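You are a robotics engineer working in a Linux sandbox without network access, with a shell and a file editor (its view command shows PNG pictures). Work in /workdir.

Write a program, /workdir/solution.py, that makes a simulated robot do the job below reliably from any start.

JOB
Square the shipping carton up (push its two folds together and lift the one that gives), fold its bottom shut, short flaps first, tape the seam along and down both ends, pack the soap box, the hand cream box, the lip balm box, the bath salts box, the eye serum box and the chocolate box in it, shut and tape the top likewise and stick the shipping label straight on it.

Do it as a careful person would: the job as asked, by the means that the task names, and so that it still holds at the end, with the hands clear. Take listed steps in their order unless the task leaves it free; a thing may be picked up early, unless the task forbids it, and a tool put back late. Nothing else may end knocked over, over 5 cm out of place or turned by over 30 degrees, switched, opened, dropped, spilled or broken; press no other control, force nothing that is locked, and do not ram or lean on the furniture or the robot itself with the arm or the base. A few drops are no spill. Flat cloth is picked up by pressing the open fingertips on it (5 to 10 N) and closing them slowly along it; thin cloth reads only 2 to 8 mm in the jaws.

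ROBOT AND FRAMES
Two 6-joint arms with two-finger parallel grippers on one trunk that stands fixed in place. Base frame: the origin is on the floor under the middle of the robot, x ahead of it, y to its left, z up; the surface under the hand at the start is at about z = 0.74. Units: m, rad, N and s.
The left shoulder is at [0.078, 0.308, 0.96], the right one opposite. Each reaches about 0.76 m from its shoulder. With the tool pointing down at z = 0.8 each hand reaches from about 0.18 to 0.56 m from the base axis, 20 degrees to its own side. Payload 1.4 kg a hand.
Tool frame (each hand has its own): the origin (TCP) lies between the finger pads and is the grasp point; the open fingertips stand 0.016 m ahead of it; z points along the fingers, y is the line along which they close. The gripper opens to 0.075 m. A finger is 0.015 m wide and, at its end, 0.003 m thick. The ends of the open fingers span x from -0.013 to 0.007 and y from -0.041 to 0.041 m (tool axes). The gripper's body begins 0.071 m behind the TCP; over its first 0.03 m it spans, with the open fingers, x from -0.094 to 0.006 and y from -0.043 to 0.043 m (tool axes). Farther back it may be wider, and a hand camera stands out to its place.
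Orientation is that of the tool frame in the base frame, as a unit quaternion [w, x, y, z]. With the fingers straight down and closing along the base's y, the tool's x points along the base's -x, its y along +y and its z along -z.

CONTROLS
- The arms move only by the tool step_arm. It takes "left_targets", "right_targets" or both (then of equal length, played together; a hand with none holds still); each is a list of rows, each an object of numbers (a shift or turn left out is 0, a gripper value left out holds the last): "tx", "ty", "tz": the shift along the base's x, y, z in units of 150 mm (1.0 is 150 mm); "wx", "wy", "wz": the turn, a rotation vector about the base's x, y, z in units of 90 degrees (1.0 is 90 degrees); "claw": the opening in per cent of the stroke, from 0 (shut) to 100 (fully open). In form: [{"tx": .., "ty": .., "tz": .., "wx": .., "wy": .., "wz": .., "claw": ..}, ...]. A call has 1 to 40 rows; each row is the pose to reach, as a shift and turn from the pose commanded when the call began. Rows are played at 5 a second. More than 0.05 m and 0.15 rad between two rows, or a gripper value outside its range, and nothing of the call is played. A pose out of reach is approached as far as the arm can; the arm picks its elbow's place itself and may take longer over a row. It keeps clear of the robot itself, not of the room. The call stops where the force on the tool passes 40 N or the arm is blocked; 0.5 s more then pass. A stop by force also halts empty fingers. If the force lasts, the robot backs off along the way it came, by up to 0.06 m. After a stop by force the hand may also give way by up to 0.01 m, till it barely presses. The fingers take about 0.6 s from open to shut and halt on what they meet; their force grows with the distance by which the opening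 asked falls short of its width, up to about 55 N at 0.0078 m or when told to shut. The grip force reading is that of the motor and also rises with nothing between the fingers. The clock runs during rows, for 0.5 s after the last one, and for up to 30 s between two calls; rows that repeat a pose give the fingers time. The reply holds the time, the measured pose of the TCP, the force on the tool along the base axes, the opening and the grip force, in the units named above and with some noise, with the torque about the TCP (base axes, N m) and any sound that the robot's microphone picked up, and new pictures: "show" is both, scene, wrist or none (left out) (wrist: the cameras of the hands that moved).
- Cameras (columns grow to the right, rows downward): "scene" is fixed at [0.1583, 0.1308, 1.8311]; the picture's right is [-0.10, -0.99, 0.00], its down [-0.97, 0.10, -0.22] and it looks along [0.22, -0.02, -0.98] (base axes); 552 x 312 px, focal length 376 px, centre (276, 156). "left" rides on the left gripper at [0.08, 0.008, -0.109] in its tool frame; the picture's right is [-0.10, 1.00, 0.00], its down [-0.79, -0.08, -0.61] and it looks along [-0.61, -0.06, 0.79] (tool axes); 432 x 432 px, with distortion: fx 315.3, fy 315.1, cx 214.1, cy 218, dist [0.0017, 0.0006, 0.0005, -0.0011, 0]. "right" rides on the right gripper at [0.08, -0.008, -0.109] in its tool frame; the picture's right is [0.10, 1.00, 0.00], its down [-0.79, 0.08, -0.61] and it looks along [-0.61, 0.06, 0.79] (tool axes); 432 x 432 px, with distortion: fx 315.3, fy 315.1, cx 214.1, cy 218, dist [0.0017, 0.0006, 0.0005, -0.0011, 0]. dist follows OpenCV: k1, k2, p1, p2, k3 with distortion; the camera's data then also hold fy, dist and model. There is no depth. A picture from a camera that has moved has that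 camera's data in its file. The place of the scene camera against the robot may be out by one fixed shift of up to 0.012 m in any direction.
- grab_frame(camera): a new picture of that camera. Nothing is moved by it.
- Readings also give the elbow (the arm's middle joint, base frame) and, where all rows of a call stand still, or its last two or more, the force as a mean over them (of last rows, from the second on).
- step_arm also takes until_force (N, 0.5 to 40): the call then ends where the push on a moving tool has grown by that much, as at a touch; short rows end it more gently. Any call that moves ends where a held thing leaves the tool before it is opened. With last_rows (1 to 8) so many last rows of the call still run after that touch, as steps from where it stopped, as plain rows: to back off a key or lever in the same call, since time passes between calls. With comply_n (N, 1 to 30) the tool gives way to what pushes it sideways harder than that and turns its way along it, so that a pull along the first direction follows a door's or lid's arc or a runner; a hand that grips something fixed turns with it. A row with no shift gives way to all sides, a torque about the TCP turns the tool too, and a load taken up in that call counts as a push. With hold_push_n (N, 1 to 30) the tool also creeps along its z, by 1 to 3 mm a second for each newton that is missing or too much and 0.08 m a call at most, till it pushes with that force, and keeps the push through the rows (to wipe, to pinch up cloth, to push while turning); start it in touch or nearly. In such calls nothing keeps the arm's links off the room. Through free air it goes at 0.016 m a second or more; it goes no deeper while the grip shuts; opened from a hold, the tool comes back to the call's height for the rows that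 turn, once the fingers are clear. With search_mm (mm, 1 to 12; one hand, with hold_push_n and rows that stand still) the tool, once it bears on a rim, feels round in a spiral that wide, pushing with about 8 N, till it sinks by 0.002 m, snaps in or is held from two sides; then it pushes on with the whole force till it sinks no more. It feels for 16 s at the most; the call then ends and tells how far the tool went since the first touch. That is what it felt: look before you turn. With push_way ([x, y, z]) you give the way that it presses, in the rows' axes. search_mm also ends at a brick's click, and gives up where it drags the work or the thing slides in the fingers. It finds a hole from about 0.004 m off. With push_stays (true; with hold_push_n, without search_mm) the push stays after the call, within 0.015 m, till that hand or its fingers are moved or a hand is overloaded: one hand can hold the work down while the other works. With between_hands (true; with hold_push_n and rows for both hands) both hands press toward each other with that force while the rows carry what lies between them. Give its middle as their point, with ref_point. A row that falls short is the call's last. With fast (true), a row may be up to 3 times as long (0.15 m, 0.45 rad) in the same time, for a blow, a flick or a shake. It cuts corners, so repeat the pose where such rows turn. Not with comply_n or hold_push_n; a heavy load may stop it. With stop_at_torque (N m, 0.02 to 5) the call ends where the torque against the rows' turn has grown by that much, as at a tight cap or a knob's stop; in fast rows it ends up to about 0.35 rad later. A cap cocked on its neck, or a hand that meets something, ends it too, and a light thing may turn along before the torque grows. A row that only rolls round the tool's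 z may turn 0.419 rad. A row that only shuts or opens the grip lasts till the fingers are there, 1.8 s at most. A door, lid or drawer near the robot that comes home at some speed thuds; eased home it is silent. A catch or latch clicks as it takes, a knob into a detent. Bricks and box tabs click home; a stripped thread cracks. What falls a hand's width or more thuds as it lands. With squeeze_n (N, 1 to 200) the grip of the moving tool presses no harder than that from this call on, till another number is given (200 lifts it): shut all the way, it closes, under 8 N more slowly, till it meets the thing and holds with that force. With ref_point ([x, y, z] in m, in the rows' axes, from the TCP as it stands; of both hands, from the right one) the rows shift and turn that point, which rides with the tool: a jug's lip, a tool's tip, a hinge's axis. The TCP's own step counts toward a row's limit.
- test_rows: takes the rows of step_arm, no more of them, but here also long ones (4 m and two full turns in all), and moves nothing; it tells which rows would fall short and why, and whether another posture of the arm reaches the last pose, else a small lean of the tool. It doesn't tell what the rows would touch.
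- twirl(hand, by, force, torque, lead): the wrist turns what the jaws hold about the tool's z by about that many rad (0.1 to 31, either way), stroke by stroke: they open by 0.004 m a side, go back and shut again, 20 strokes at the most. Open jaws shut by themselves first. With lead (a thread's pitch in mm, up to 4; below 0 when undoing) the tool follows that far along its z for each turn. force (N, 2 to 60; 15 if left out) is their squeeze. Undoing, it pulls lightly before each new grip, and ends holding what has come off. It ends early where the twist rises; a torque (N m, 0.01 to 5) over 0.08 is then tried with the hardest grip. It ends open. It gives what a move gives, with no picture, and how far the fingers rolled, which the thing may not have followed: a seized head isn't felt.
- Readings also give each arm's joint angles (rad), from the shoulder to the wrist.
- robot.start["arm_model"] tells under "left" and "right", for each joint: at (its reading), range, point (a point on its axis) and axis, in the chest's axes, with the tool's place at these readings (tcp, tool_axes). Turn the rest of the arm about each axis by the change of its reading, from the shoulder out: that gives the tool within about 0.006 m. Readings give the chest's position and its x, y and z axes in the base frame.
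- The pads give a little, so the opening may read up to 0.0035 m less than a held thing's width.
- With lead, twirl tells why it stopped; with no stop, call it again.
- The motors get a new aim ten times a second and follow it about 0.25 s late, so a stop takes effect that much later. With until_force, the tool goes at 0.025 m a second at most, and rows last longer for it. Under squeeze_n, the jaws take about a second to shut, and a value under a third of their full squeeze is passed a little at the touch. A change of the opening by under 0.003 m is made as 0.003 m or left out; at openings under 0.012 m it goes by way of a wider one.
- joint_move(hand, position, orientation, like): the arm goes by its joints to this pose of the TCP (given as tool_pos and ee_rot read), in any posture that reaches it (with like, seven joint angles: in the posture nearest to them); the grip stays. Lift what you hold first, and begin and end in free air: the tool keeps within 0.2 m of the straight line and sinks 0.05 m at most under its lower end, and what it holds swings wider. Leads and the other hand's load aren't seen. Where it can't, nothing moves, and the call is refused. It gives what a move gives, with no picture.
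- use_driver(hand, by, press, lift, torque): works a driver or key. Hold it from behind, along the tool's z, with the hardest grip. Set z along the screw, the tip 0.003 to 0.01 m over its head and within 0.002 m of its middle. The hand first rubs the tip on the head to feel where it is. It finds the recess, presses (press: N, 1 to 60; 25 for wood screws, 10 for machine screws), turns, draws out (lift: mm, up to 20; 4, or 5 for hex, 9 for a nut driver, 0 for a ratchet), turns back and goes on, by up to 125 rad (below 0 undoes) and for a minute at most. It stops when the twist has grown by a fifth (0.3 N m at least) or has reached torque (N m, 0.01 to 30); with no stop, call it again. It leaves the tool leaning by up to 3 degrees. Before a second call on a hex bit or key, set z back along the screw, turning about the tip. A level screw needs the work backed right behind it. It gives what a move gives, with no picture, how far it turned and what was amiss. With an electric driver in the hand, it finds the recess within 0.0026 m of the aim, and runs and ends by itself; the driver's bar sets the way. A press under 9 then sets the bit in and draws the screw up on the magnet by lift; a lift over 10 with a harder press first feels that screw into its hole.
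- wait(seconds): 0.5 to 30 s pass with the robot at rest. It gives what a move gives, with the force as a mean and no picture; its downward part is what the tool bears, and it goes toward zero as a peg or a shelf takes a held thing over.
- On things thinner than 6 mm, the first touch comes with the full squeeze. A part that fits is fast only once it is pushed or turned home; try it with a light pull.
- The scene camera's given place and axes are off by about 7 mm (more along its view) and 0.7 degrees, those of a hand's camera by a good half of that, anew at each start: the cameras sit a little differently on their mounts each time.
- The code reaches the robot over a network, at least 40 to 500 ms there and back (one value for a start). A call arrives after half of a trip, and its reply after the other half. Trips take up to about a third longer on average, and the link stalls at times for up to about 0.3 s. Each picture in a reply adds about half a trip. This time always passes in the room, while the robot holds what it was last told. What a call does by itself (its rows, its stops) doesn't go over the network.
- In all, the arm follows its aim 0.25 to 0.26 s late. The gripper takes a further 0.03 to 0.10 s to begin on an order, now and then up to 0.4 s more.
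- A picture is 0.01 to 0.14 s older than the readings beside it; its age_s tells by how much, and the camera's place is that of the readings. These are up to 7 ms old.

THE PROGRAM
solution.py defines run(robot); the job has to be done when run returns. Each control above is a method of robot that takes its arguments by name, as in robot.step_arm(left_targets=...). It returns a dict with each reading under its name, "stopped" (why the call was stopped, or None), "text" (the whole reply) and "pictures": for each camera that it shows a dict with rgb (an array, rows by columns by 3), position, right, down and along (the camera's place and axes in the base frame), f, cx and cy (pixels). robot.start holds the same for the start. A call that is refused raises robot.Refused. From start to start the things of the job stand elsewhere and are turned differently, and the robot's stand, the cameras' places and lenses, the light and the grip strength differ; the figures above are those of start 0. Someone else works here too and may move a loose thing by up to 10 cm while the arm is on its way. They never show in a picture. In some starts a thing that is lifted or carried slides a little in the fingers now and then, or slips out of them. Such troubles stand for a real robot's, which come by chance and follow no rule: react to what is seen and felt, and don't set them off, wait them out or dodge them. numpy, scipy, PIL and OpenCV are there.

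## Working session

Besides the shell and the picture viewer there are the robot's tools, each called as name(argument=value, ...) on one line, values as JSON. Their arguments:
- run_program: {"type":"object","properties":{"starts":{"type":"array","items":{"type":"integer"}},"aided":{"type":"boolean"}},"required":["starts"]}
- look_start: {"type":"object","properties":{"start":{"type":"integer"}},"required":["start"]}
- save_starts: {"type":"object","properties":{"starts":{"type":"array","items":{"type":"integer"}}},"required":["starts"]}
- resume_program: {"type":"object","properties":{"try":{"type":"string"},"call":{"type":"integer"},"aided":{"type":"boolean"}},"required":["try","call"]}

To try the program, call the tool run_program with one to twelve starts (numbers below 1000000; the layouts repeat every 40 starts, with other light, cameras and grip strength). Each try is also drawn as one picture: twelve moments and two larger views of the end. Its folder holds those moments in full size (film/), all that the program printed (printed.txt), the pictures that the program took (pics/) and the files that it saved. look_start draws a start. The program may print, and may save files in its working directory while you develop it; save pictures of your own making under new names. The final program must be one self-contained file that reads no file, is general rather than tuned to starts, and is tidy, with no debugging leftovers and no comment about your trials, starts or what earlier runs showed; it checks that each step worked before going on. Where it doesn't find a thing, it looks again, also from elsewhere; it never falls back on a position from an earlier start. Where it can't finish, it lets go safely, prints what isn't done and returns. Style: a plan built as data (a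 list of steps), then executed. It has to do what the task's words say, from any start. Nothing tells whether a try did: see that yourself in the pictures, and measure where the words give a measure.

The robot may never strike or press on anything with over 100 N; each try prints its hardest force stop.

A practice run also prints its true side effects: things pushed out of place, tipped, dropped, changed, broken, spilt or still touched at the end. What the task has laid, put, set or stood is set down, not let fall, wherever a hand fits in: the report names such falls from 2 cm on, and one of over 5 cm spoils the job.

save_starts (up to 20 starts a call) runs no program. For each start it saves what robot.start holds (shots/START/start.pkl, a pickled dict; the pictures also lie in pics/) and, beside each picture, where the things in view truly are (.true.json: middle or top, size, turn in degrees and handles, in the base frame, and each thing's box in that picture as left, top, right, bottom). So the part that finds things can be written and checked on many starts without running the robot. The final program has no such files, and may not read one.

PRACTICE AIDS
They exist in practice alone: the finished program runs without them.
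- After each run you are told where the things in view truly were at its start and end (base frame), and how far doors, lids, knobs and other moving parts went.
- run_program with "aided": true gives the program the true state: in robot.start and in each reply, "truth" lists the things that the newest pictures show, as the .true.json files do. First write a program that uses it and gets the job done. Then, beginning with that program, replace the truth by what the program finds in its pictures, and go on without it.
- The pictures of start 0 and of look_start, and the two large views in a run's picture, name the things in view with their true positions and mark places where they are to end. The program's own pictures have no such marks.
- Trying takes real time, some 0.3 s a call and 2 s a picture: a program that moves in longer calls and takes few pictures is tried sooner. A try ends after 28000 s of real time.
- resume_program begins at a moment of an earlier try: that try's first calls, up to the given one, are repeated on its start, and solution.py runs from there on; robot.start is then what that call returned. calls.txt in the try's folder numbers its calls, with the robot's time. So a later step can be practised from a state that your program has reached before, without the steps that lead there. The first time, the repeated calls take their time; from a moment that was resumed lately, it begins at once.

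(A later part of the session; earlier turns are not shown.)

```bash
cd /workdir && ls src dev && wc -l src/*.py && cat src/g_tape.py
```

```text
dev:
_res.py
aik.py
all40.py
build.py
crop.py
dpack.py
drop.py
dry.py
dtop.py
e1.py
e10.py
e11.py
e12.py
e13.py
e14.py
e15.py
e16.py
e17.py
e18.py
e19.py
e2.py
e20.py
e21.py
e22.py
e23.py
e24.py
e25.py
e26.py
e3.py
e4.py
e5.py
e6.py
e7.py
e8.py
e9.py
ed.py
f_fold_sequential.py.bak
fake.py
geo.py
gs.py
ih.py
inside.py
last.sh
lay.pkl
lay.py
lib0.py
lib1.py
lib2.py
lib3.py
lint.py
load.py
mk.sh
mont.py
pe.py
pk.py
pres.py
r2.py
r3.py
reach.py
res.py
rv.py
s.sh
slips.py
t.sh
t0.py
tr.sh
track.py
vis0.py
w.sh
x1.py

src:
a_base.py
b_rig.py
c_vision.py
d_things.py
e_job.py
f_fold.py
g_tape.py
h_turn.py
i_pack.py
j_label.py
y_plan.py
z_dev.py
   101 src/a_base.py
   304 src/b_rig.py
   248 src/c_vision.py
   189 src/d_things.py
   155 src/e_job.py
   337 src/f_fold.py
   355 src/g_tape.py
    63 src/h_turn.py
   278 src/i_pack.py
   125 src/j_label.py
   104 src/y_plan.py
   104 src/z_dev.py
  2363 total
# ---------------------------------------------------------------- the tape gun

# The gun can be picked up where it lies only in the first grasp, and can tape only in the second.
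FORWARD = Grasp(Ry(-10) @ DOWN, V(-0.072, -0.018, 0), GUN_LEVEL)
REVERSED = Grasp(Ry(-10) @ Rz(180) @ DOWN, V(-0.06, -0.018, 0), GUN_LEVEL)
GRIP_GIVE = 0.0008
WRIST_OVER_BUTT = disc(-0.132, -0.018, 0.075, 0)


def gun_axes(yaw, pitch):
    """The gun stands on edge and points along the seam, up by pitch."""
    return Rz(yaw) @ Rx(pitch) @ np.array([(0, 1, 0), (0, 0, -1), (-1, 0, 0)]).T


def gun_ready(job):
    return job.held["right"].aim(V(0.46, job.carton.place.y - 0.27, 0.95), gun_axes(10, -85), ROLLER)


def holds_gun(rig):
    return 0.016 < rig.opening("right") < 0.038


def gun_room(job, place, grasp):
    """How well the gun at this place can be taken with this grasp: 1 is amply, below 0 not at all."""
    walls, parts = block((-0.08, -0.115, 0), (0.08, 0.115, 0)), [place.carry(part) for part in (GUN_ROLL, GUN_NOSE, GUN_HANDLE)]
    xs = np.vstack(parts)[:, 0]
    rooms = [(xs.min() - 0.255) / 0.05, (0.605 - xs.max()) / 0.04, job.rig.arms["right"].margin(grasp.lying(place)) / 0.2]
    if min(rooms) > 0:
        rooms += [gap(part, job.label.carry(FEEDER)) / 0.025 for part in parts]
        rooms += [gap(part, carton.carry(walls)) / room for part in parts + [place.carry(WRIST_OVER_BUTT)]
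                  for carton, room in ((job.spot, 0.04), (job.carton.place, 0.025))]
    return min(*rooms, 1)


def parking_place(job):
    """Where the gun can lie so that both grasps reach it, clear of the label and the carton."""
    def merit(place):
        return (min(gun_room(job, place, REVERSED), job.rig.arms["right"].margin(FORWARD.lying(place)) / 0.3)
                - place.distance(job.gun))

    best = Place(0.43, job.gun.y - 0.02, -50)
    for steps, counts in (((0.02, 0.02, 10), (5, 8, 4)), ((0.007, 0.007, 4), (2, 2, 2))):
        best = max((Place(*(best[:3] + V(*steps) * k)) for k in itertools.product(*(range(-n, n + 1) for n in counts))), key=merit)
    return best


def close_on_gun(job, target, squeeze=200):
    rig = job.rig
    rig.swing(right=backed(target, 0.13, 0.06))
    rig.move({"right": backed(target, 0.04), "step": 0.025}, {"right": target})
    rig.settle(right=target)
    rig.grip("right", 0, squeeze_n=squeeze)
    if not holds_gun(rig):
        rig.grip("right", 0.06, squeeze_n=200)
        raise Trouble("the gun's handle is not between the fingers")


def turn_gun_up(job, fit):
    """Let the fallen gun hang by its butt from a loose grip, and lay it down about its nose, hub up.

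    If it stood on edge, it comes down on edge again, and is then tilted till it falls on the right side.
    """
    rig, place, butt = job.rig, job.parking or job.gun, V(-0.12, -0.018, 0)
    axes, hanging = tumbled(*fit.x[3:]), np.linalg.norm(ROLLER - butt) + ROLLER_RADIUS
    on_edge = int(abs(axes[2, 1]) > abs(axes[2, 2]))
    start = np.maximum(fit.x[:3] + axes @ butt, V(-1, -1, GUN_LEVEL))
    target = max((aim(start, Rz(fit.x[3] + turn) @ DOWN, ref=ZERO) for turn in (0, 180)), key=rig.arms["right"].margin)
    turn = 0 if target.R[:, 1] @ axes[:, 1 + on_edge] > 0 else 180

    def lifted(angle):
        return aim(start + hanging * Rz(fit.x[3]) @ V(0.7 * (1 - cosd(angle)), 0, sind(angle)), target.R, GUN_WEIGHT / 2 * UP, ZERO)

    def laid(angle, up=0, tilt=0, weight=GUN_WEIGHT / 2):
        point = place(0.14 - hanging * cosd(angle), mix(butt[1], 0.04, on_edge), TABLE + hanging * sind(angle) + up)
        return aim(point, place.axes @ Rx(tilt) @ Ry(-10 - 0.25 * angle) @ Rz(turn) @ DOWN, weight * UP, ZERO)

    close_on_gun(job, target, 11)
    rig.go("right", *map(lifted, (20, 40, 60, 75)), lifted(90)._replace(wrench=2 * lifted(90).wrench).shifted(0.06 * UP), step=0.015)
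    rig.swing(right=laid(90, 0.09, weight=GUN_WEIGHT))
    rig.wait(2)
    last = laid(12, tilt=38) if on_edge else laid(5.5, weight=0)
    rig.go("right", laid(95, 0.03, weight=GUN_WEIGHT), *map(laid, (85, 70, 55, 40, 25)), last)
    rig.grip("right", STROKE, squeeze_n=200)
    rig.go("right", backed(last, 0.13), step=0.02)
    job.gun = place


def look_at_gun(job):
    """Find the gun anew: where it was last, or else anywhere on its side of the table.  One that has fallen is turned up."""
    def sees_gun(views):
        fit = find_gun(views, GUN_REGION)
        if found(fit, 50):
            job.gun = Place(*fit.x[:2], wrap(fit.x[2]))
            return True
        return False

    def views_of(target):
        views = []
        for eye in ((-0.15, 0, 0.3), (-0.2, -0.08, 0.36), (-0.13, 0.12, 0.3)):
            views += look(job.rig, right=(target + V(*eye), target))
            yield views

    for _ in range(4):
        old = job.gun
        for views in itertools.chain(itertools.islice(views_of(old(-0.035, 0, GUN_LEVEL)), 2),
                                     (views["right"] for views in survey(job, ["right"]))):
            if sees_gun(views):
                break
        else:
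            fit = find_fallen_gun(views)
            if found(fit, 50, 0.5):
                fit = find_fallen_gun([*views_of(fit.x[:3] + tumbled(*fit.x[3:]) @ V(-0.05, 0, 0))][-1])
            if not found(fit, 50):
                break
            turn_gun_up(job, fit)
            continue
        if job.gun.distance(old) < 0.04:
            return
    raise Trouble("the tape gun is not to be seen")


def pick_gun(job, grasp):
    rig = job.rig
    close_on_gun(job, grasp.lying(job.gun))
    job.held["right"], job.gun_home = grasp, job.gun_home or job.gun
    rig.go("right", *(grasp.lying(job.gun, up, GUN_WEIGHT) for up in (0.005, 0.04)))


def lay_gun(job, place):
    rig, grasp = job.rig, job.held["right"]
    rig.move({"right": grasp.lying(place, 0.03, GUN_WEIGHT), "step": 0.025},
             {"right": grasp.lying(place, 0.002, GUN_WEIGHT)}, {"right": grasp.lying(place)}, step=0.006)
    if not holds_gun(rig):
        raise Trouble("the gun slipped out")
    rig.grip("right", 0.06)
    job.gun = place
    del job.held["right"]
    rig.go("right", backed(grasp.lying(place), 0.13), step=0.025)


def move_gun(job, place):
    """Carry the lying gun over to this place."""
    margin = job.rig.arms["right"].margin
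    grasp = max((FORWARD, REVERSED), key=lambda grasp: min(0, *(margin(grasp.lying(at)) for at in (job.gun, place))))
    pick_gun(job, grasp)
    job.rig.go("right", *(grasp.lying(at, 0.1, GUN_WEIGHT) for at in (job.gun, place)), step=0.02)
    lay_gun(job, place)


def lift_gun(job):
    """Take the gun in the grasp for taping; it has to be laid the right way round for that."""
    job.rig.swing(left=job.rig.home("left"))
    look_at_gun(job)
    if gun_room(job, job.gun, REVERSED) < 0:
        job.parking = parking_place(job)
        move_gun(job, job.parking)
        look_at_gun(job)
    job.parking = job.gun
    pick_gun(job, REVERSED)
    job.rig.go("right", REVERSED.lying(job.gun, 0.26, GUN_WEIGHT), step=0.025)
    job.rig.swing(right=gun_ready(job))


def slippage(job):
    """See with the left camera how the gun sits in the fingers.  Returns how far it has slid and pivoted, if it shows."""
    rig, handle = job.rig, job.rig.point("right", ZERO)
    view, = look(rig, left=(handle + V(-0.13, 0.32, 0.07), handle, -90))
    if not holds_gun(rig):
        raise Trouble("the gun slipped out")
    p, R = rig.pose("right")

    def solids(x):
        slid = REVERSED.slid(*x)
        return (GUN_HANDLE[None] - GUN_LEVEL * UP - slid.at) @ slid.axes @ R.T + p

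    seeds = list(itertools.product((0, -0.02, 0.02), [0], (0, -20, 20)))
    fit = locate([view], [view.showing(GUN_BLUE)], solids, seeds, (0.005, 0.003, 4), (0.01, 0.005, 8), gap=4, slack=3)
    if not found(fit, 35):
        return None
    aside, _, pivot = fit.x
    job.held["right"] = REVERSED.slid(aside, 0, pivot)
    return np.abs(fit.x)


def take_gun(job):
    """Have the gun well seated in the hand: one that has pivoted in the fingers is laid down and taken anew."""
    for _ in range(3):
        fresh = "right" not in job.held
        if fresh:
            lift_gun(job)
        slip = slippage(job)
        if fresh if slip is None else (slip < (0.015, 0.02, 8)).all():
            return
        park_gun(job)
    raise Trouble("the gun does not stay put in the fingers")


def park_gun(job):
    if "right" in job.held:
        job.rig.swing(right=gun_ready(job), left=job.rig.home("left"))
        job.rig.swing(right=job.held["right"].lying(job.parking, 0.26, GUN_WEIGHT))
        lay_gun(job, job.parking)


def gun_is_back(job):
    look_at_gun(job)
    return job.gun.distance(job.gun_home) < 0.02 and abs(wrap(job.gun.yaw - job.gun_home.yaw)) < 12


def restore_gun(job):
    if not gun_is_back(job):
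        move_gun(job, job.gun_home)


# ---------------------------------------------------------------- taping

def tape_end(job):
    """Lay a strip up the right end and along the seam, while the left fingers hold flaps and carton down.

    Tape takes only near the seam's middle line and under a firm roller; it is heard as it comes off the roll.
    """
    if "right" not in job.bare:
        return
    take_gun(job)
    rig, place, top = job.rig, job.carton.place, job.hinge + CARD_THICKNESS
    wall, aside = -HALF_LENGTH - CARD_THICKNESS - ROLLER_RADIUS, 0

    def roller(y, z, pitch, along=0, down=0, **extra):
        point, force = place(aside, y + along * GRIP_GIVE, top + z), place.axes @ V(0, along, -down)
        return {"right": job.held["right"].aim(point, gun_axes(place.yaw, pitch), ROLLER, force), **extra}

    def fingers(y, z, force=0, gape=0.048, **extra):
        R = slant("left", place.yaw, 0, 35, -90)
        return {"left": aim(place(0, y, top + z), R, place.axes @ V(0, -force / 6, -force), claw=gape), **extra}

    def heard(sound, *stages):
        rig.heard = ""
        rig.move(*stages)
        return sound in rig.heard

    rig.swing(**fingers(0.08, 0.08, 0, STROKE), **roller(wall - 0.05, 0.0, -55))
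    rig.move(fingers(0.05, 0.055, 0, STROKE), fingers(0.05, 0.02, 5, STROKE, hold=1), fingers(0.05, 0.002, 12), fingers(0.05, 0.002, 24),
             roller(wall - 0.025, -0.058, -40, step=0.02))
    for force, further in ((7, 0), (7.5, 0.009), (7.5, -0.018), (9, 0.009), (10, None)):
        if heard("rip", roller(wall - 0.003, -0.056, -40), roller(wall, -0.055, -40, force),
                 roller(wall, -0.036, -40, force, step=0.008)) or further is None:
            break
        lag = (place(aside) - rig.point("right", rig.aims["right"].ref)) @ place.axes[:, 0]
        aside += lag if abs(lag) > 0.005 and not aside else further
        rig.move(roller(wall - 0.015, -0.04, -40), roller(wall - 0.015, -0.058, -40))
    rig.move(roller(wall, -0.008, -40, force, step=0.008), roller(wall, 0, -44, 1))
    aside /= 2
    rig.move(roller(wall, 0.024, -75), roller(-0.122, 0.033, -104))
    for force, further in ((10.5, 0.008), (12, -0.016), (12, 0.008), (13, None)):
        if heard("rip", roller(-0.093, 0.028, -104, hold=1), roller(-0.09, 0.012, -104), roller(-0.088, 0.012, -104, 1, force),
                 roller(-0.045, 0.012, -102, 2, force)) or further is None:
            break
        rig.move(roller(-0.045, 0.012, -102), roller(-0.05, 0.028, -104))
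        aside += further
    if rig.point("right", rig.aims["right"].ref)[2] < top:
        rig.move(roller(wall - 0.03, -0.02, -90), step=0.03)
        raise Trouble("the roller did not get over the edge")
    expect_flaps(job, (90,) * 4)
    rig.move(fingers(0.06, 0.002), fingers(0.12, 0.01, step=0.03), fingers(0.29, 0.06, step=0.03))
    ends = [roller(0.085, 0.012, -102, 2, force, step=0.015), roller(0.1, 0.015, -95), roller(0.137, 0.014, -80, step=0.015)]
    for stages in (ends, [roller(0.139, -0.008, -75)], [roller(0.139, -0.018, -70)], [roller(0.139, -0.028, -65)]):
        if heard("snap", *stages):
            break
    rig.move(roller(0.148, 0.06, -85), roller(-0.1, 0.08, -90), step=0.03)
    rig.swing(right=gun_ready(job))
    look_at_carton(job)
    if min(job.carton.flaps[2:]) < 80:
        raise Trouble("the tape does not hold the flaps shut")
    job.bare.remove("right")


def tape_shows(job, views, points):
    """For each point on the seam's line, how much deeper the colour is there than on the card beside it."""
    def colour(view, across):
        return np.mean([view.sample(view.masked(view.saturation), job.carton.place.carry(points + V(x, 0, 0)))
                        for x in (-across, across)], 0)

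    return np.fmax.reduce([colour(view, 0.011) / colour(view, 0.05) for view in views])


def is_taped(job):
    """Look at both ends, and note those that lack tape down the wall or on their half of the seam."""
    views, job.bare = {hand: [] for hand in HANDS}, set(HANDS)
    for x, y, z in ((-0.04, 0.29, 0.2), (0.04, 0.27, 0.26), (-0.08, 0.3, 0.14)):
        place = job.carton.place
        gazes = {hand: (place(x, SIDE[hand] * y, job.hinge + z), place(0, SIDE[hand] * 0.06, job.hinge - 0.02), -60) for hand in HANDS}
        for hand, view in zip(HANDS, look(job.rig, **gazes)):
            views[hand].append(view)
        every = views["left"] + views["right"]
        if not sees_carton(job, every):
            continue
        for end in HANDS:
            wall = np.array([(0, SIDE[end] * (HALF_LENGTH + CARD_THICKNESS), job.hinge - z) for z in (0.014, 0.024, 0.034)])
            seam = np.array([(0, SIDE[end] * y, job.hinge + CARD_THICKNESS) for y in np.arange(0, 0.1, 0.015)])
            if np.r_[tape_shows(job, views[end], wall), tape_shows(job, every, seam)].min() > 1.25:
                job.bare.discard(end)
        if not job.bare:
            return True
    return False


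def squeeze_and_slide(job, first, last, half):
    """Slide the carton from first to last between the left fingertip and the gun's butt, each half from its middle."""
    squeeze, friction = (6, 2) if job.hinge == HINGE_BOTTOM_UP else (10, 3.5)

    def pose(share, out=0, force=0, drag=0, up=0, **extra):
        place, ahead, z = first.towards(last, share), first.towards(last, share + 0.1), job.hinge - 0.025 + up
        left, right = (drag * unit(ahead(0, side * half) - place(0, side * half)) - side * force * place.axes[:, 1]
                       for side in (1, -1))
        R = slant("left", place.yaw * (0.6 if place.yaw > 0 else 0.3), 18, 48, 45)
        axes = Ry(-10 - 0.2 * place.yaw) @ Rz(0.25 * place.yaw - 90) @ Ry(-20)
        butt = place(0, -half - out - 0.006 * abs(sind(place.yaw)), z)
        return {"left": aim(place(0, half + out + 0.003, z), R, left, claw=0),
                "right": job.held["right"].aim(butt, axes, BUTT, right), **extra}

    job.rig.swing(**pose(0, 0.055, up=0.07))
    job.rig.move(pose(0, 0.03, step=0.02), pose(0, step=0.008), *(pose(0, 0, force) for force in (1, 2, 3.5, 5, squeeze, squeeze)),
                 *(pose(k / 6, 0, squeeze, friction, step=0.015) for k in range(1, 7)),
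                 pose(1), pose(1, 0.025), pose(1, 0.035, up=0.07), step=0.035)
    job.rig.swing(right=gun_ready(job))


def present_bare_end(job):
    """Bring the carton to the spot with an end that lacks tape to the right; it is squeezed lengthwise and across by turns.

    The soft arms fall short, so each squeeze aims beyond the spot by what the last one missed.
    """
    beyond, onward = job.spot, job.spot._replace(yaw=48)
    for count in range(7):
        place, due = job.carton.place, "right" not in job.bare
        x, y, yaw, _ = np.subtract(place, job.spot)
        if not job.bare or not due and -0.018 - 0.002 * count < x < 0.035 and abs(y) < 0.03 and -8 - count < yaw < 11:
            return
        take_gun(job)
        lengthwise = -62 - 3 * min(count, 4) < place.yaw < (32 if due else 60)
        goal = (onward if due else beyond) if lengthwise else onward._replace(yaw=onward.yaw - 102)
        job.guesses = [job.carton._replace(place=goal), job.carton]
        if lengthwise:
            squeeze_and_slide(job, place, goal, HALF_LENGTH + CARD_THICKNESS)
        else:
            squeeze_and_slide(job, place._replace(yaw=wrap(place.yaw - 90, 180)), onward, HALF_WIDTH + CARD_THICKNESS)
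        look_at_carton(job)
        if not lengthwise and place.yaw > 0 > job.carton.place.yaw:
            job.bare = {other for end, other in zip(HANDS, HANDS[::-1]) if end in job.bare}
        if lengthwise and not due:
            most = V(0.025, 0.025, 10, 0)
            beyond = Place(*(job.spot + np.clip(np.subtract(beyond, job.carton.place), -most, most)))
    raise Trouble("the carton does not come to the spot")
```

```bash
cd /workdir && cat src/a_base.py src/b_rig.py src/y_plan.py src/e_job.py
```

```text
"""Make up a shipping carton, pack it, tape it and label it, with two arms.

The arms' readings are off by some degrees, so the program first calibrates each arm
against the flat carton and then plans in true coordinates.  The joints are springs of
known stiffness: a force is exerted by commanding a pose beyond the one to stand at.
Things are found by fitting their known shapes to the hand cameras' pictures.

Lengths are in metres, forces in newtons, joint angles in radians, all other angles in degrees.
"""
import itertools
import math
from collections import Counter, namedtuple

import cv2
import numpy as np
from scipy.optimize import least_squares
from scipy.spatial.transform import Rotation

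HANDS = ("left", "right")
SIDE = {"left": 1, "right": -1}
TABLE = 0.74


class Trouble(Exception):
    """A step did not go as it should."""


# ---------------------------------------------------------------- geometry

def V(*values):
    return np.array(values, float)


def unit(v):
    return v / (np.linalg.norm(v) + 1e-12)


def cosd(angle):
    return math.cos(math.radians(angle))


def sind(angle):
    return math.sin(math.radians(angle))


def wrap(angle, period=360):
    return (angle + period / 2) % period - period / 2


def mix(a, b, share):
    return a + (b - a) * share


def ramp(x, zero, one):
    return np.clip((x - zero) / (one - zero), 0, 1)


def rotation(vector):
    return cv2.Rodrigues(np.array(vector, float))[0]


def rotation_vector(R):
    return Rotation.from_matrix(R).as_rotvec()


def Rx(angle):
    return rotation((math.radians(angle), 0, 0))


def Ry(angle):
    return rotation((0, math.radians(angle), 0))


def Rz(angle):
    return rotation((0, 0, math.radians(angle)))


ZERO, UP = V(0, 0, 0), V(0, 0, 1)
DOWN = Ry(180)


class Place(namedtuple("Place", "x y yaw raised", defaults=[0.0])):
    """Where a thing stands; called with a point in the thing's own axes, it gives that point."""

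    def __call__(self, x=0.0, y=0.0, z=0.0):
        return self.carry(V(x, y, z))

    @property
    def axes(self):
        return Rz(self.yaw)

    def carry(self, points):
        return points @ self.axes.T + V(self.x, self.y, self.raised)

    def towards(self, other, share):
        return Place(*mix(V(*self), V(*other), share))

    def distance(self, other):
        return math.hypot(self.x - other.x, self.y - other.y)


# ---------------------------------------------------------------- the arms

SHOULDER_OUT, UPPER_ARM, FOREARM, ELBOW_ZERO = 0.02, 0.264, 0.2523, -0.240
WRIST, TOOL_AHEAD, TOOL_ASIDE = 0.074, 0.1664, 0.044
LOWEST = V(-2.571, -1.524, 0.5, -1.524, 0.047, -2.047)
HIGHEST = V(3.007, 2.047, 3.042, 1.524, 3.095, 2.047)
STIFFNESS = V(80, 80, 80, 10, 10, 10)
TIP = V(0, 0, 0.016)
STROKE = 0.075
CAMERA_EDGE = np.array([(0.1, y, z) for y in (-0.02, 0.02) for z in (-0.1, -0.135)])
HOME = V(0.55, -0.55, 1.85, 1.5, 1.57, 0)
AHEAD = V(0, 0.15, 1.8, 1.19, 1.57, 0)
# How far the joint zeros, the base (shift, turn) and the camera (shift, turn) may be off.
ERROR_SPREAD = np.repeat([0.014, 0.05, 0.015, 0.006, 0.005, 0.006], 3)


class Aim(namedtuple("Aim", "position R ref wrench claw")):
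    """A pose of the TCP, the tool point that matters, the wrench to exert, and the opening."""

    @property
    def point(self):
        return self.position + self.R @ self.ref

    def shifted(self, by):
        return self._replace(position=self.position + by)

    def towards(self, other, share):
        R = rotation(rotation_vector(other.R @ self.R.T) * share) @ self.R
        point = mix(self.position + self.R @ other.ref, other.point, share)
        return other._replace(position=point - R @ other.ref, R=R, wrench=mix(self.wrench, other.wrench, share))


def aim(point, R, force=ZERO, ref=TIP, claw=None):
    """The tool point ref stands at this point and pushes with this force."""
    return Aim(point - R @ ref, R, ref, np.r_[force, np.cross(R @ ref, force)], claw)


def clear_of_shelf(target):
    """The same aim, pitched back as far as the camera needs to miss the shelf that carries the arms."""
    point, R = target.point, target.R
    for _ in range(40):
        corners = point + (CAMERA_EDGE - target.ref) @ R.T
        if not ((corners[:, 0] < 0.19) & (corners[:, 2] < 0.905)).any():
            break
        R = Ry(1) @ R
    return target._replace(position=point - R @ target.ref, R=R)


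class Arm:
    """One arm's geometry, and how far its readings are off."""

    def __init__(self, name):
        self.name, self.side = name, SIDE[name]
        self.base = V(0.06, 0.3 * self.side, 0.9602)
        self.error = np.zeros(len(ERROR_SPREAD))
        self.camera = V(0.08, 0.008 * self.side, -0.109)
        self.sight = unit(V(-0.33, 0, 0.94))
        self.shade = None

    def chain(self, q):
        """The pose that these readings claim, and each joint's axis with a point on it."""
        heading, bend, roll = -self.side * q[0], self.side * (q[4] - math.pi / 2), -self.side * q[5]
        out = V(math.cos(heading), math.sin(heading), 0)
        across = V(-out[1], out[0], 0)

        def link(angle):
            return math.sin(angle) * out + math.cos(angle) * UP

        shoulder = self.base + SHOULDER_OUT * out
        elbow = shoulder + UPPER_ARM * link(q[1])
        wrist = elbow + FOREARM * link(q[1] + q[2] + ELBOW_ZERO)
        pitch = q[1] + q[2] + q[3]
        hand = wrist + WRIST * link(pitch)
        x0 = link(pitch + math.pi / 2)
        z = math.cos(bend) * link(pitch) + math.sin(bend) * across
        y0 = math.cos(bend) * across - math.sin(bend) * link(pitch)
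        x, y = math.cos(roll) * x0 + math.sin(roll) * y0, math.cos(roll) * y0 - math.sin(roll) * x0
        axes = [-self.side * UP, across, across, across, -self.side * x0, -self.side * z]
        points = [self.base, shoulder, elbow, wrist, hand, hand]
        return hand + TOOL_AHEAD * z + TOOL_ASIDE * x, np.array([x, y, z]).T, np.array(axes), np.array(points)

    def jacobian(self, q, ref=ZERO):
        p, R, axes, points = self.chain(q + self.error[:6])
        return np.vstack([np.cross(axes, p + R @ ref - points).T, axes.T])

    def pose(self, q, error=None):
        """Where the tool truly is at these readings."""
        error = self.error if error is None else error
        p, R = self.chain(q + error[:6])[:2]
        turn = rotation(error[9:12])
        return self.base + error[6:9] + turn @ (p - self.base), turn @ R

    def joints(self, p, R):
        """The readings at which the tool truly has this pose, whatever the joints' limits."""
        turn = rotation(self.error[9:12]).T
        R = turn @ R
        x, z = R[:, 0], R[:, 2]
        hand = turn @ (p - self.base - self.error[6:9]) - TOOL_AHEAD * z - TOOL_ASIDE * x
        heading = math.atan2(hand[1], hand[0])
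        out = V(math.cos(heading), math.sin(heading), 0)
        bend = math.asin(np.clip(z @ V(-out[1], out[0], 0), -1, 1))
        pitch = (math.atan2(z @ out, z[2]) + 1.14) % (2 * math.pi) - 1.14
        x0 = math.cos(pitch) * out - math.sin(pitch) * UP
        roll = math.atan2(x @ np.cross(z, x0), x @ x0)
        r, h = hand @ out - SHOULDER_OUT - WRIST * math.sin(pitch), hand[2] - WRIST * math.cos(pitch)
        elbow = math.acos(np.clip((r * r + h * h - UPPER_ARM ** 2 - FOREARM ** 2) / (2 * UPPER_ARM * FOREARM), -1, 1))
        q1 = math.atan2(r, h) - math.atan2(FOREARM * math.sin(elbow), UPPER_ARM + FOREARM * math.cos(elbow))
        q2 = elbow - ELBOW_ZERO
        return V(-self.side * heading, q1, q2, pitch - q1 - q2, math.pi / 2 + self.side * bend,
                 -self.side * roll) - self.error[:6]

    def margin(self, target):
        """How far the joints are from their limits at this aim."""
        q = self.joints(target.position, target.R)
        return min((q - LOWEST).min(), (HIGHEST - q).min())

    def solve(self, target):
        """Readings to stand at and to command.  Where a joint or the room runs out, the tool's lean gives way."""
        target = clear_of_shelf(target)
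        q = self.joints(target.position, target.R)
        spring = self.jacobian(np.clip(q, LOWEST, HIGHEST)).T @ target.wrench / STIFFNESS
        low, high = np.maximum(LOWEST, LOWEST - spring), np.minimum(HIGHEST, HIGHEST - spring)
        if ((q < low) | (q > high)).any():
            weights = V(1, 1, 1, 0.025, 0.025, 0.025)

            def misses(at):
                p, R = self.pose(at)
                return weights * np.r_[p + R @ target.ref - target.point, rotation_vector(R @ target.R.T)]

            q = least_squares(misses, np.clip(q, low + 0.001, high - 0.001), bounds=(low, high), ftol=1e-5, max_nfev=30,
                              jac=lambda at: weights[:, None] * self.jacobian(at, target.ref)).x
        return q, q + spring

    def gaze(self, eye, target, roll=0):
        """An aim with the camera near eye, the target in its clear view, and the wrist so rolled."""
        def misses(q):
            p, R = self.pose(q)
            camera = p + R @ self.camera
            return np.r_[camera - eye, unit(target - camera) - R @ self.sight, 0.05 * (q[5] - math.radians(roll))]

        first = V(-self.side * math.atan2(*(target - self.base)[1::-1]), 0, 1.6, 1.2, 1.57, math.radians(roll))
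        q = least_squares(misses, np.clip(first, LOWEST + 0.01, HIGHEST - 0.01), bounds=(LOWEST, HIGHEST), ftol=1e-4).x
        return aim(*self.pose(q), ref=ZERO, claw=STROKE)


class Rig:
    """The robot, moved in true coordinates."""

    def __init__(self, robot):
        self.robot, self.reading = robot, dict(robot.start)
        self.arms = {hand: Arm(hand) for hand in HANDS}
        self.aims, self.commanded = {}, {}
        self.heard, self.adrift = "", False
        for hand in HANDS:
            self.forget(hand)

    def take(self, reply):
        self.reading.update(reply)
        self.heard += " ".join(line for line in reply["text"].split("\n") if "heard" in line)
        return reply

    def read_pose(self, hand):
        w, x, y, z = self.reading[hand + "_ee_rot"]
        return V(*self.reading[hand + "_tool_pos"]), Rotation.from_quat([x, y, z, w]).as_matrix()

    def q(self, hand):
        return np.delete(self.reading[hand + "_joint angles"], 2)

    def pose(self, hand):
        return self.arms[hand].pose(self.q(hand))

    def point(self, hand, ref=TIP):
        p, R = self.pose(hand)
        return p + R @ ref

    def opening(self, hand):
        return self.reading[hand + "_opening"]

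    def forget(self, hand):
        """Take the hand to be commanded to where it is, as it is after a stop."""
        self.commanded[hand] = self.read_pose(hand)
        self.aims[hand] = aim(*self.pose(hand), ref=ZERO)

    def resume(self):
        """After a stop the commands are known only roughly: give them anew, once the hands are in free air."""
        for hand in HANDS:
            p, R = self.commanded[hand]
            x, y, z, w = Rotation.from_matrix(R).as_quat().tolist()
            self.take(self.robot.joint_move(hand=hand, position=p.tolist(), orientation=[w, x, y, z],
                                            like=list(self.reading[hand + "_joint angles"])))
        self.adrift = False

    def play(self, paths, **options):
        """Play one aim a row for each hand.  Returns why the robot stopped, if it did."""
        poses = {hand: [self.commanded[hand] + (self.aims[hand],)] for hand in paths}
        for targets in zip(*paths.values()):
            new = {hand: self.arms[hand].chain(self.arms[hand].solve(target)[1])[:2] + (target,)
                   for hand, target in zip(paths, targets)}
            legs = {hand: (poses[hand][-1], new[hand][0] - poses[hand][-1][0],
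                           rotation_vector(new[hand][1] @ poses[hand][-1][1].T)) for hand in paths}
            count = max(max(1, math.ceil(np.linalg.norm(shift) / 0.048), math.ceil(np.linalg.norm(turn) / 0.145))
                        for _, shift, turn in legs.values())
            for hand, ((p, R, _), shift, turn) in legs.items():
                poses[hand] += [(p + shift * k / count, rotation(turn * k / count) @ R, new[hand][2])
                                for k in range(1, count + 1)]
        for first, last in calls([sum(np.linalg.norm(pose[2].wrench) for pose in row) for row in zip(*poses.values())]):
            rows = {hand + "_targets": [self.row(hand, *pose) for pose in poses[hand][first:last + 1]] for hand in paths}
            reply = self.take(self.robot.step_arm(**rows, **options))
            if reply["stopped"] or "out of reach" in reply["text"]:
                self.adrift = True
                for hand in HANDS:
                    self.forget(hand)
                return reply["stopped"] or "out of reach"
            for hand in paths:
                p, R, target = poses[hand][last]
                self.commanded[hand], self.aims[hand] = (p, R), target._replace(claw=None)
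        return None

    def row(self, hand, p, R, target):
        p0, R0 = self.commanded[hand]
        values = np.r_[(p - p0) / 0.15, rotation_vector(R @ R0.T) / (math.pi / 2)]
        row = dict(zip(("tx", "ty", "tz", "wx", "wy", "wz"), map(float, values)))
        if target.claw is not None:
            row["claw"] = float(np.clip(100 * target.claw / STROKE, 0, 100))
        return row

    def move(self, *stages, step=0.012, may_stop=False, **options):
        """Take the hands in straight lines through stages: dicts of an aim for each hand.

        A stage may set its own "step" (metres a row) and "hold" (rows to stay there).
        """
        hands = [hand for hand in HANDS if any(hand in stage for stage in stages)]
        now, paths = dict(self.aims), {hand: [] for hand in hands}
        for stage in stages:
            goal = {hand: stage.get(hand, now[hand]) for hand in hands}
            count = max(rows_between(now[hand], goal[hand], stage.get("step", step)) for hand in hands)
            for hand in hands:
                paths[hand] += [now[hand].towards(goal[hand], k / count) for k in range(1, count + 1)]
                paths[hand] += [goal[hand]] * stage.get("hold", 0)
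            now.update(goal)
        stopped = self.play(paths, **options)
        if stopped and not may_stop:
            raise Trouble(f"the move was stopped: {stopped}")
        return stopped

    def go(self, hand, *targets, **options):
        return self.move(*({hand: target} for target in targets), **options)

    def swing(self, **goals):
        """Take the hands through free air by turning their joints evenly."""
        ends = {hand: [self.arms[hand].solve(target)[0] for target in (self.aims[hand], goal)]
                for hand, goal in goals.items()}
        count = max(1 + int(np.abs(last - first).max() / 0.09) for first, last in ends.values())
        paths = {}
        for hand, goal in goals.items():
            paths[hand] = []
            for share in np.arange(1, count) / count:
                p, R = self.arms[hand].pose(mix(*ends[hand], share))
                paths[hand].append(self.aims[hand].towards(goal, share)._replace(position=p, R=R))
            paths[hand].append(goal)
        stopped = self.play(paths)
        if stopped:
            raise Trouble(f"the move was stopped: {stopped}")
        if self.adrift:
            self.resume()

    def grip(self, hand, opening, **options):
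        self.move({hand: self.aims[hand]._replace(claw=opening), "hold": 2}, **options)

    def settle(self, **targets):
        """Correct the commands by what the hands trail, so that they stand at these aims, unless something holds them off."""
        for _ in range(2):
            misses = {hand: target.point - self.point(hand, target.ref) for hand, target in targets.items()}
            if 0.0015 < max(map(np.linalg.norm, misses.values())) < 0.01:
                self.move({hand: self.aims[hand].shifted(miss) for hand, miss in misses.items()})

    def wait(self, seconds):
        self.take(self.robot.wait(seconds=seconds))

    def home(self, hand):
        return aim(*self.arms[hand].pose(HOME), ref=ZERO, claw=STROKE)

    def view(self, hand):
        picture = self.take(self.robot.grab_frame(camera=hand))["pictures"][hand]
        return View(picture, self.arms[hand], self.q(hand), self.read_pose(hand))


def calls(loads):
    """First and last row of each call.  A call that ends under a heavy load counts as blocked, so cut at light ones."""
    first = 1
    while first < len(loads):
        last = len(loads) - 1
        if last - first >= 40:
            last = min(range(first + 39, first + 9, -1), key=lambda row: max(loads[row], 8))
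        yield first, last
        first = last + 1


def rows_between(a, b, step):
    way = np.linalg.norm(b.point - a.position - a.R @ b.ref)
    turn = np.linalg.norm(rotation_vector(b.R @ a.R.T))
    return max(1, math.ceil(way / step), math.ceil(turn / 0.12), math.ceil(np.linalg.norm((b.wrench - a.wrench)[:3]) / 4))


# ---------------------------------------------------------------- the plan

# After a failure the plan is taken up again so many steps back; a step that finds its work done does nothing.
Step = namedtuple("Step", "name action check arguments back", defaults=(None, (), 0))
TRIES = 7


def sealing(face):
    return [
        Step(f"fold the short {face} flaps", fold_short_flaps),
        Step(f"fold the long {face} flaps", fold_long_flaps, long_flaps_folded),
        Step("set the carton right", present_bare_end),
        Step(f"tape the {face} from one end", tape_end, back=1),
        Step("turn the carton round", present_bare_end),
        Step(f"tape the {face} from the other end", tape_end, back=1),
        Step(f"lay the gun down and inspect the {face} tape", park_gun, is_taped, back=4),
    ]


PLAN = [
    Step("calibrate the arms", calibrate),
    Step("find the things", take_stock),
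    Step("clear the spot to work at", clear_spot),
    Step("bring the flat carton within easy reach", shift_flat),
    Step("square the carton up", square_up, is_square, back=1),
    Step("stand it bottom up", stand_up, ready_to_fold),
    *sealing("bottom"),
    Step("turn the carton over", turn_over, is_top_up),
    Step("spread the short top flaps", spread_short_flaps, short_flaps_spread),
    *(Step(f"pack the {box.name}", pack, is_packed, (box,)) for box in BOXES),
    *sealing("top"),
    Step("put the tape gun back", restore_gun, gun_is_back),
    Step("take the label", take_label, holds_label),
    Step("lay the label on the carton", lay_label),
    Step("press the label down", press_label, is_labelled),
    Step("take the hands away", stand_clear),
]


def withdraw(job):
    """Draw the hands back and up out of whatever they were doing, and find the carton anew."""
    rig, stages, rests = job.rig, [{}, {}], {}
    rig.wait(1)
    for hand in HANDS:
        p, R = rig.pose(hand)
        if isinstance(job.held.get(hand), Grasp) and rig.opening(hand) < 0.012:
            del job.held[hand]
        start, height, grasp = aim(p, R, ref=ZERO), job.hinge + 0.11, job.held.get(hand)
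        if grasp is None:
            start, rests[hand] = backed(start, 0.04, min(rig.opening(hand) + 0.012, STROKE)), rig.home(hand)
        elif hand == "right" and isinstance(grasp, Grasp):
            start, rests[hand] = grasp.aim(p, R @ grasp.axes.T, grasp.at), gun_ready(job)
            height = max(1.03, height + p[2] - (p + R @ grasp.axes.T @ (ROLLER - grasp.at))[2])
        stages[0][hand], stages[1][hand] = start, start.shifted(max(height - start.position[2], 0) * UP)
    rig.move(*stages, step=0.02, may_stop=True)
    rig.swing(**rests)
    if job.carton and job.free_hands:
        look_at_carton(job)
        rig.swing(**{hand: rig.home(hand) for hand in job.free_hands})


def let_go(job):
    """Lay down what the hands hold, and take them away."""
    if isinstance(job.held.get("right"), Grasp):
        park_gun(job)
    if "left" in job.held:
        put_aside(job, min(BOXES, key=lambda box: abs(box.width - job.rig.opening("left"))))
    stand_clear(job)


def attempt(job, step):
    """Do a step and check it.  Returns whether it worked."""
    try:
        step.action(job, *step.arguments)
        if step.check is None or step.check(job, *step.arguments):
            return True
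        print(f"{step.name}: that did not work")
    except (Trouble, job.rig.robot.Refused) as trouble:
        print(f"{step.name}: {trouble}")
    return False


def execute(job, number=0):
    """Work through the plan.  Returns the steps that are not done."""
    failures = Counter()
    while number < len(PLAN) and failures[number] < TRIES:
        job.failures = failures[number]
        if attempt(job, PLAN[number]):
            number += 1
        else:
            failures[number] += 1
            attempt(job, Step("withdraw", withdraw))
            number -= PLAN[number].back * (failures[number] < TRIES)
    return PLAN[number:]


def run(robot):
    job = Job(robot)
    left_over = execute(job)
    if left_over:
        attempt(job, Step("let go", let_go))
        print("Not done: " + "; ".join(step.name for step in left_over))
    else:
        print("Done.")
# ---------------------------------------------------------------- looking over the bench

# Camera places and wrist rolls that together tell an arm's errors apart; y is for the left arm.
CALIBRATION_VIEWS = [((0.30, 0.28, 1.08), 35), ((0.46, 0.35, 1.10), 100), ((0.45, 0.35, 1.03), -100),
                     ((0.24, 0.43, 1.08), -100), ((0.20, 0.21, 1.21), -100)]
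# What to look at, how far behind it the camera stands, and the wrist's roll: together these show an arm's side of the table.
SURVEY = [(0.42, 0.38, 0.17, 0), (0.26, 0.36, 0.06, 0), (0.57, 0.36, 0.22, 0), (0.4, 0.21, 0.15, 0),
          (0.25, 0.52, 0.02, 90), (0.36, 0.54, 0.15, 0), (0.26, 0.21, 0.05, 0), (0.55, 0.54, 0.22, 0)]
BOX_REGION, GUN_REGION = (0.15, 0.78, -0.1, 0.68), (0.12, 0.72, -0.68, 0.05)


class Job:
    """The robot, and what is known of the things."""

    def __init__(self, robot):
        self.rig = Rig(robot)
        self.flat = self.carton = self.label = self.gun = self.gun_home = self.parking = self.spot = self.bench = None
        self.boxes, self.shapes, self.held = {}, {}, {}
        self.guesses = []
        self.bare = set()
        self.failures = 0

    @property
    def hinge(self):
        return self.carton.hinge if self.carton else HINGE_BOTTOM_UP

    @property
    def free_hands(self):
        return [hand for hand in HANDS if hand not in self.held]


class Grasp(namedtuple("Grasp", "axes at level")):
    """The tool's axes and TCP in a thing's own axes, and the height of their origin when it lies on the table."""

    def aim(self, point, axes, ref=ZERO, force=ZERO, weight=GUN_WEIGHT):
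        """The thing has these axes, and its point ref stands at this point and pushes with this force."""
        target = aim(point, axes @ self.axes, force, self.axes.T @ (ref - self.at))
        return target._replace(wrench=target.wrench + weight * np.r_[UP, np.cross(axes @ (GUN_MIDDLE - self.at), UP)])

    def slid(self, aside, deeper, pivot):
        axes = self.axes @ Ry(pivot)
        return self._replace(axes=axes, at=self.at + axes @ V(aside, 0, deeper))

    def lying(self, place, up=0, weight=0):
        return self.aim(place(*self.at) + (self.level + up) * UP, place.axes, self.at, weight=weight)


def look(rig, **gazes):
    """A picture from each hand, given its camera's place, what to look at, and the wrist's roll."""
    rig.swing(**{hand: rig.arms[hand].gaze(*gaze) for hand, gaze in gazes.items()})
    return [rig.view(hand) for hand in gazes]


def mirrored(hand, point):
    return V(point[0], SIDE[hand] * point[1], point[2])


def around(place, reach):
    return place.x - reach, place.x + reach, place.y - reach, place.y + reach


def look_for_flat(job):
    rig = job.rig
    rig.swing(**{hand: rig.home(hand) for hand in HANDS})
    views = [rig.view(hand) for hand in HANDS]
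    for y in (0.1, -0.15, None):
        fit = find_flat(views)
        if found(fit, 30, 0.12):
            job.flat = Place(fit.x[0], fit.x[1], wrap(fit.x[2], 180))
            return views
        if y is not None:
            views = look(rig, **{hand: (mirrored(hand, (0.28, 0.25, 1.15)), V(0.42, y, TABLE)) for hand in HANDS})
    raise Trouble("the flat carton is not to be seen")


def look_at_flat(job):
    def sees_flat():
        target = job.flat(z=TABLE)
        fit = find_flat(look(job.rig, **{hand: (target + mirrored(hand, (-0.16, 0.2, 0.38)), target, -60) for hand in HANDS}))
        if found(fit, 120, 0.7):
            job.flat = Place(*fit.x[:2], wrap(fit.x[2], 180))
            return True
        return False

    if not (sees_flat() or look_for_flat(job) and sees_flat()):
        raise Trouble("the carton does not lie flat")


def calibrate(job):
    views = look_for_flat(job)
    for stations in zip(CALIBRATION_VIEWS, CALIBRATION_VIEWS[::-1]):
        views += look(job.rig, **{hand: (mirrored(hand, eye), job.flat(z=TABLE), roll)
                                  for hand, (eye, roll) in zip(HANDS, stations)})
    fit = fit_arms(views, job.flat)
    if not found(fit, 500, 0.85):
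        raise Trouble("the views of the flat carton do not agree")
    job.flat = Place(*fit.x[:3])


def survey(job, hands):
    """Ever more views of the table from each of these hands."""
    views = {hand: [] for hand in hands}
    for x, y, back, roll in SURVEY:
        gazes = {hand: (mirrored(hand, (x - back, y, TABLE + 0.41)), mirrored(hand, (x, y, TABLE)), roll) for hand in hands}
        for hand, view in zip(hands, look(job.rig, **gazes)):
            views[hand].append(view)
        yield views


def take_stock(job):
    """Find the boxes, the tape gun and the label, and choose where to work."""
    for views in itertools.islice(survey(job, HANDS), 2, None):
        boxes = {box.name: find_box(views["left"], box, BOX_REGION) for box in BOXES}
        gun, label = find_gun(views["right"], GUN_REGION), find_label(views["right"], GUN_REGION)
        if all(found(fit, 40) for fit in (*boxes.values(), gun, label)):
            break
    else:
        raise Trouble("not all the things are to be seen")
    job.boxes = {name: Place(*fit.x[:2], wrap(fit.x[2], 180)) for name, fit in boxes.items()}
    job.gun, job.label = Place(*gun.x), Place(*label.x)
    xs, ys, _, _ = np.transpose(list(job.boxes.values()))
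    job.bench = max(xs.min(), 0.31), xs.max(), max(ys.max(), min(ys.mean() + 0.17, 0.5))
    nearest = min(place.y for place in job.boxes.values() if place.x < 0.55)
    job.spot = Place(0.412, np.clip(max(nearest - 0.245, job.gun.y + 0.29), 0.035, 0.095), 15)


def expect_flaps(job, flaps):
    """At the next look each flap may lean as flaps tells, or still about as it does."""
    leans = [[new, mix(was, new, 0.25)][:1 + (abs(new - was) > 20)] for was, new in zip(job.carton.flaps, flaps)]
    job.guesses = [job.carton._replace(flaps=guess) for guess in itertools.product(*leans)]


def sees_carton(job, views, far=False):
    """Find the carton in these views, in the likeliest of the states that it may be in."""
    fits = [(find_carton(views, guess, far), guess) for guess in job.guesses or [job.carton]]
    fit, guess = max(fits, key=lambda pair: pair[0].share + 0.05 * (pair is fits[0]))
    if not found(fit, 60 * min(len(views), 2), 0.7):
        return False
    job.carton = guess._replace(place=Place(*fit.x[:2], wrap(fit.x[2], 180)), skew=fit.x[3], flaps=tuple(fit.x[4:]))
    job.guesses = []
    return True


def look_at_carton(job):
    """Find the carton anew, with the cameras of the hands that are free."""
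    likeliest, views = (job.guesses or [job.carton])[0], []
    target = likeliest.place(z=likeliest.hinge - 0.04)
    for back, aside, height, roll in ((0.17, 0.21, 0.33, -60), (0.1, 0.26, 0.27, -35), (0.2, 0.28, 0.38, -50)):
        eyes = {hand: target + mirrored(hand, (max(-back, 0.2 - target[0]), aside, height)) for hand in job.free_hands}
        views += look(job.rig, **{hand: (eye, target, roll) for hand, eye in eyes.items()})
        if len(views) > 1 and (sees_carton(job, views) or sees_carton(job, views, far=True)):
            return views
    raise Trouble("the carton does not stand as it should")
```

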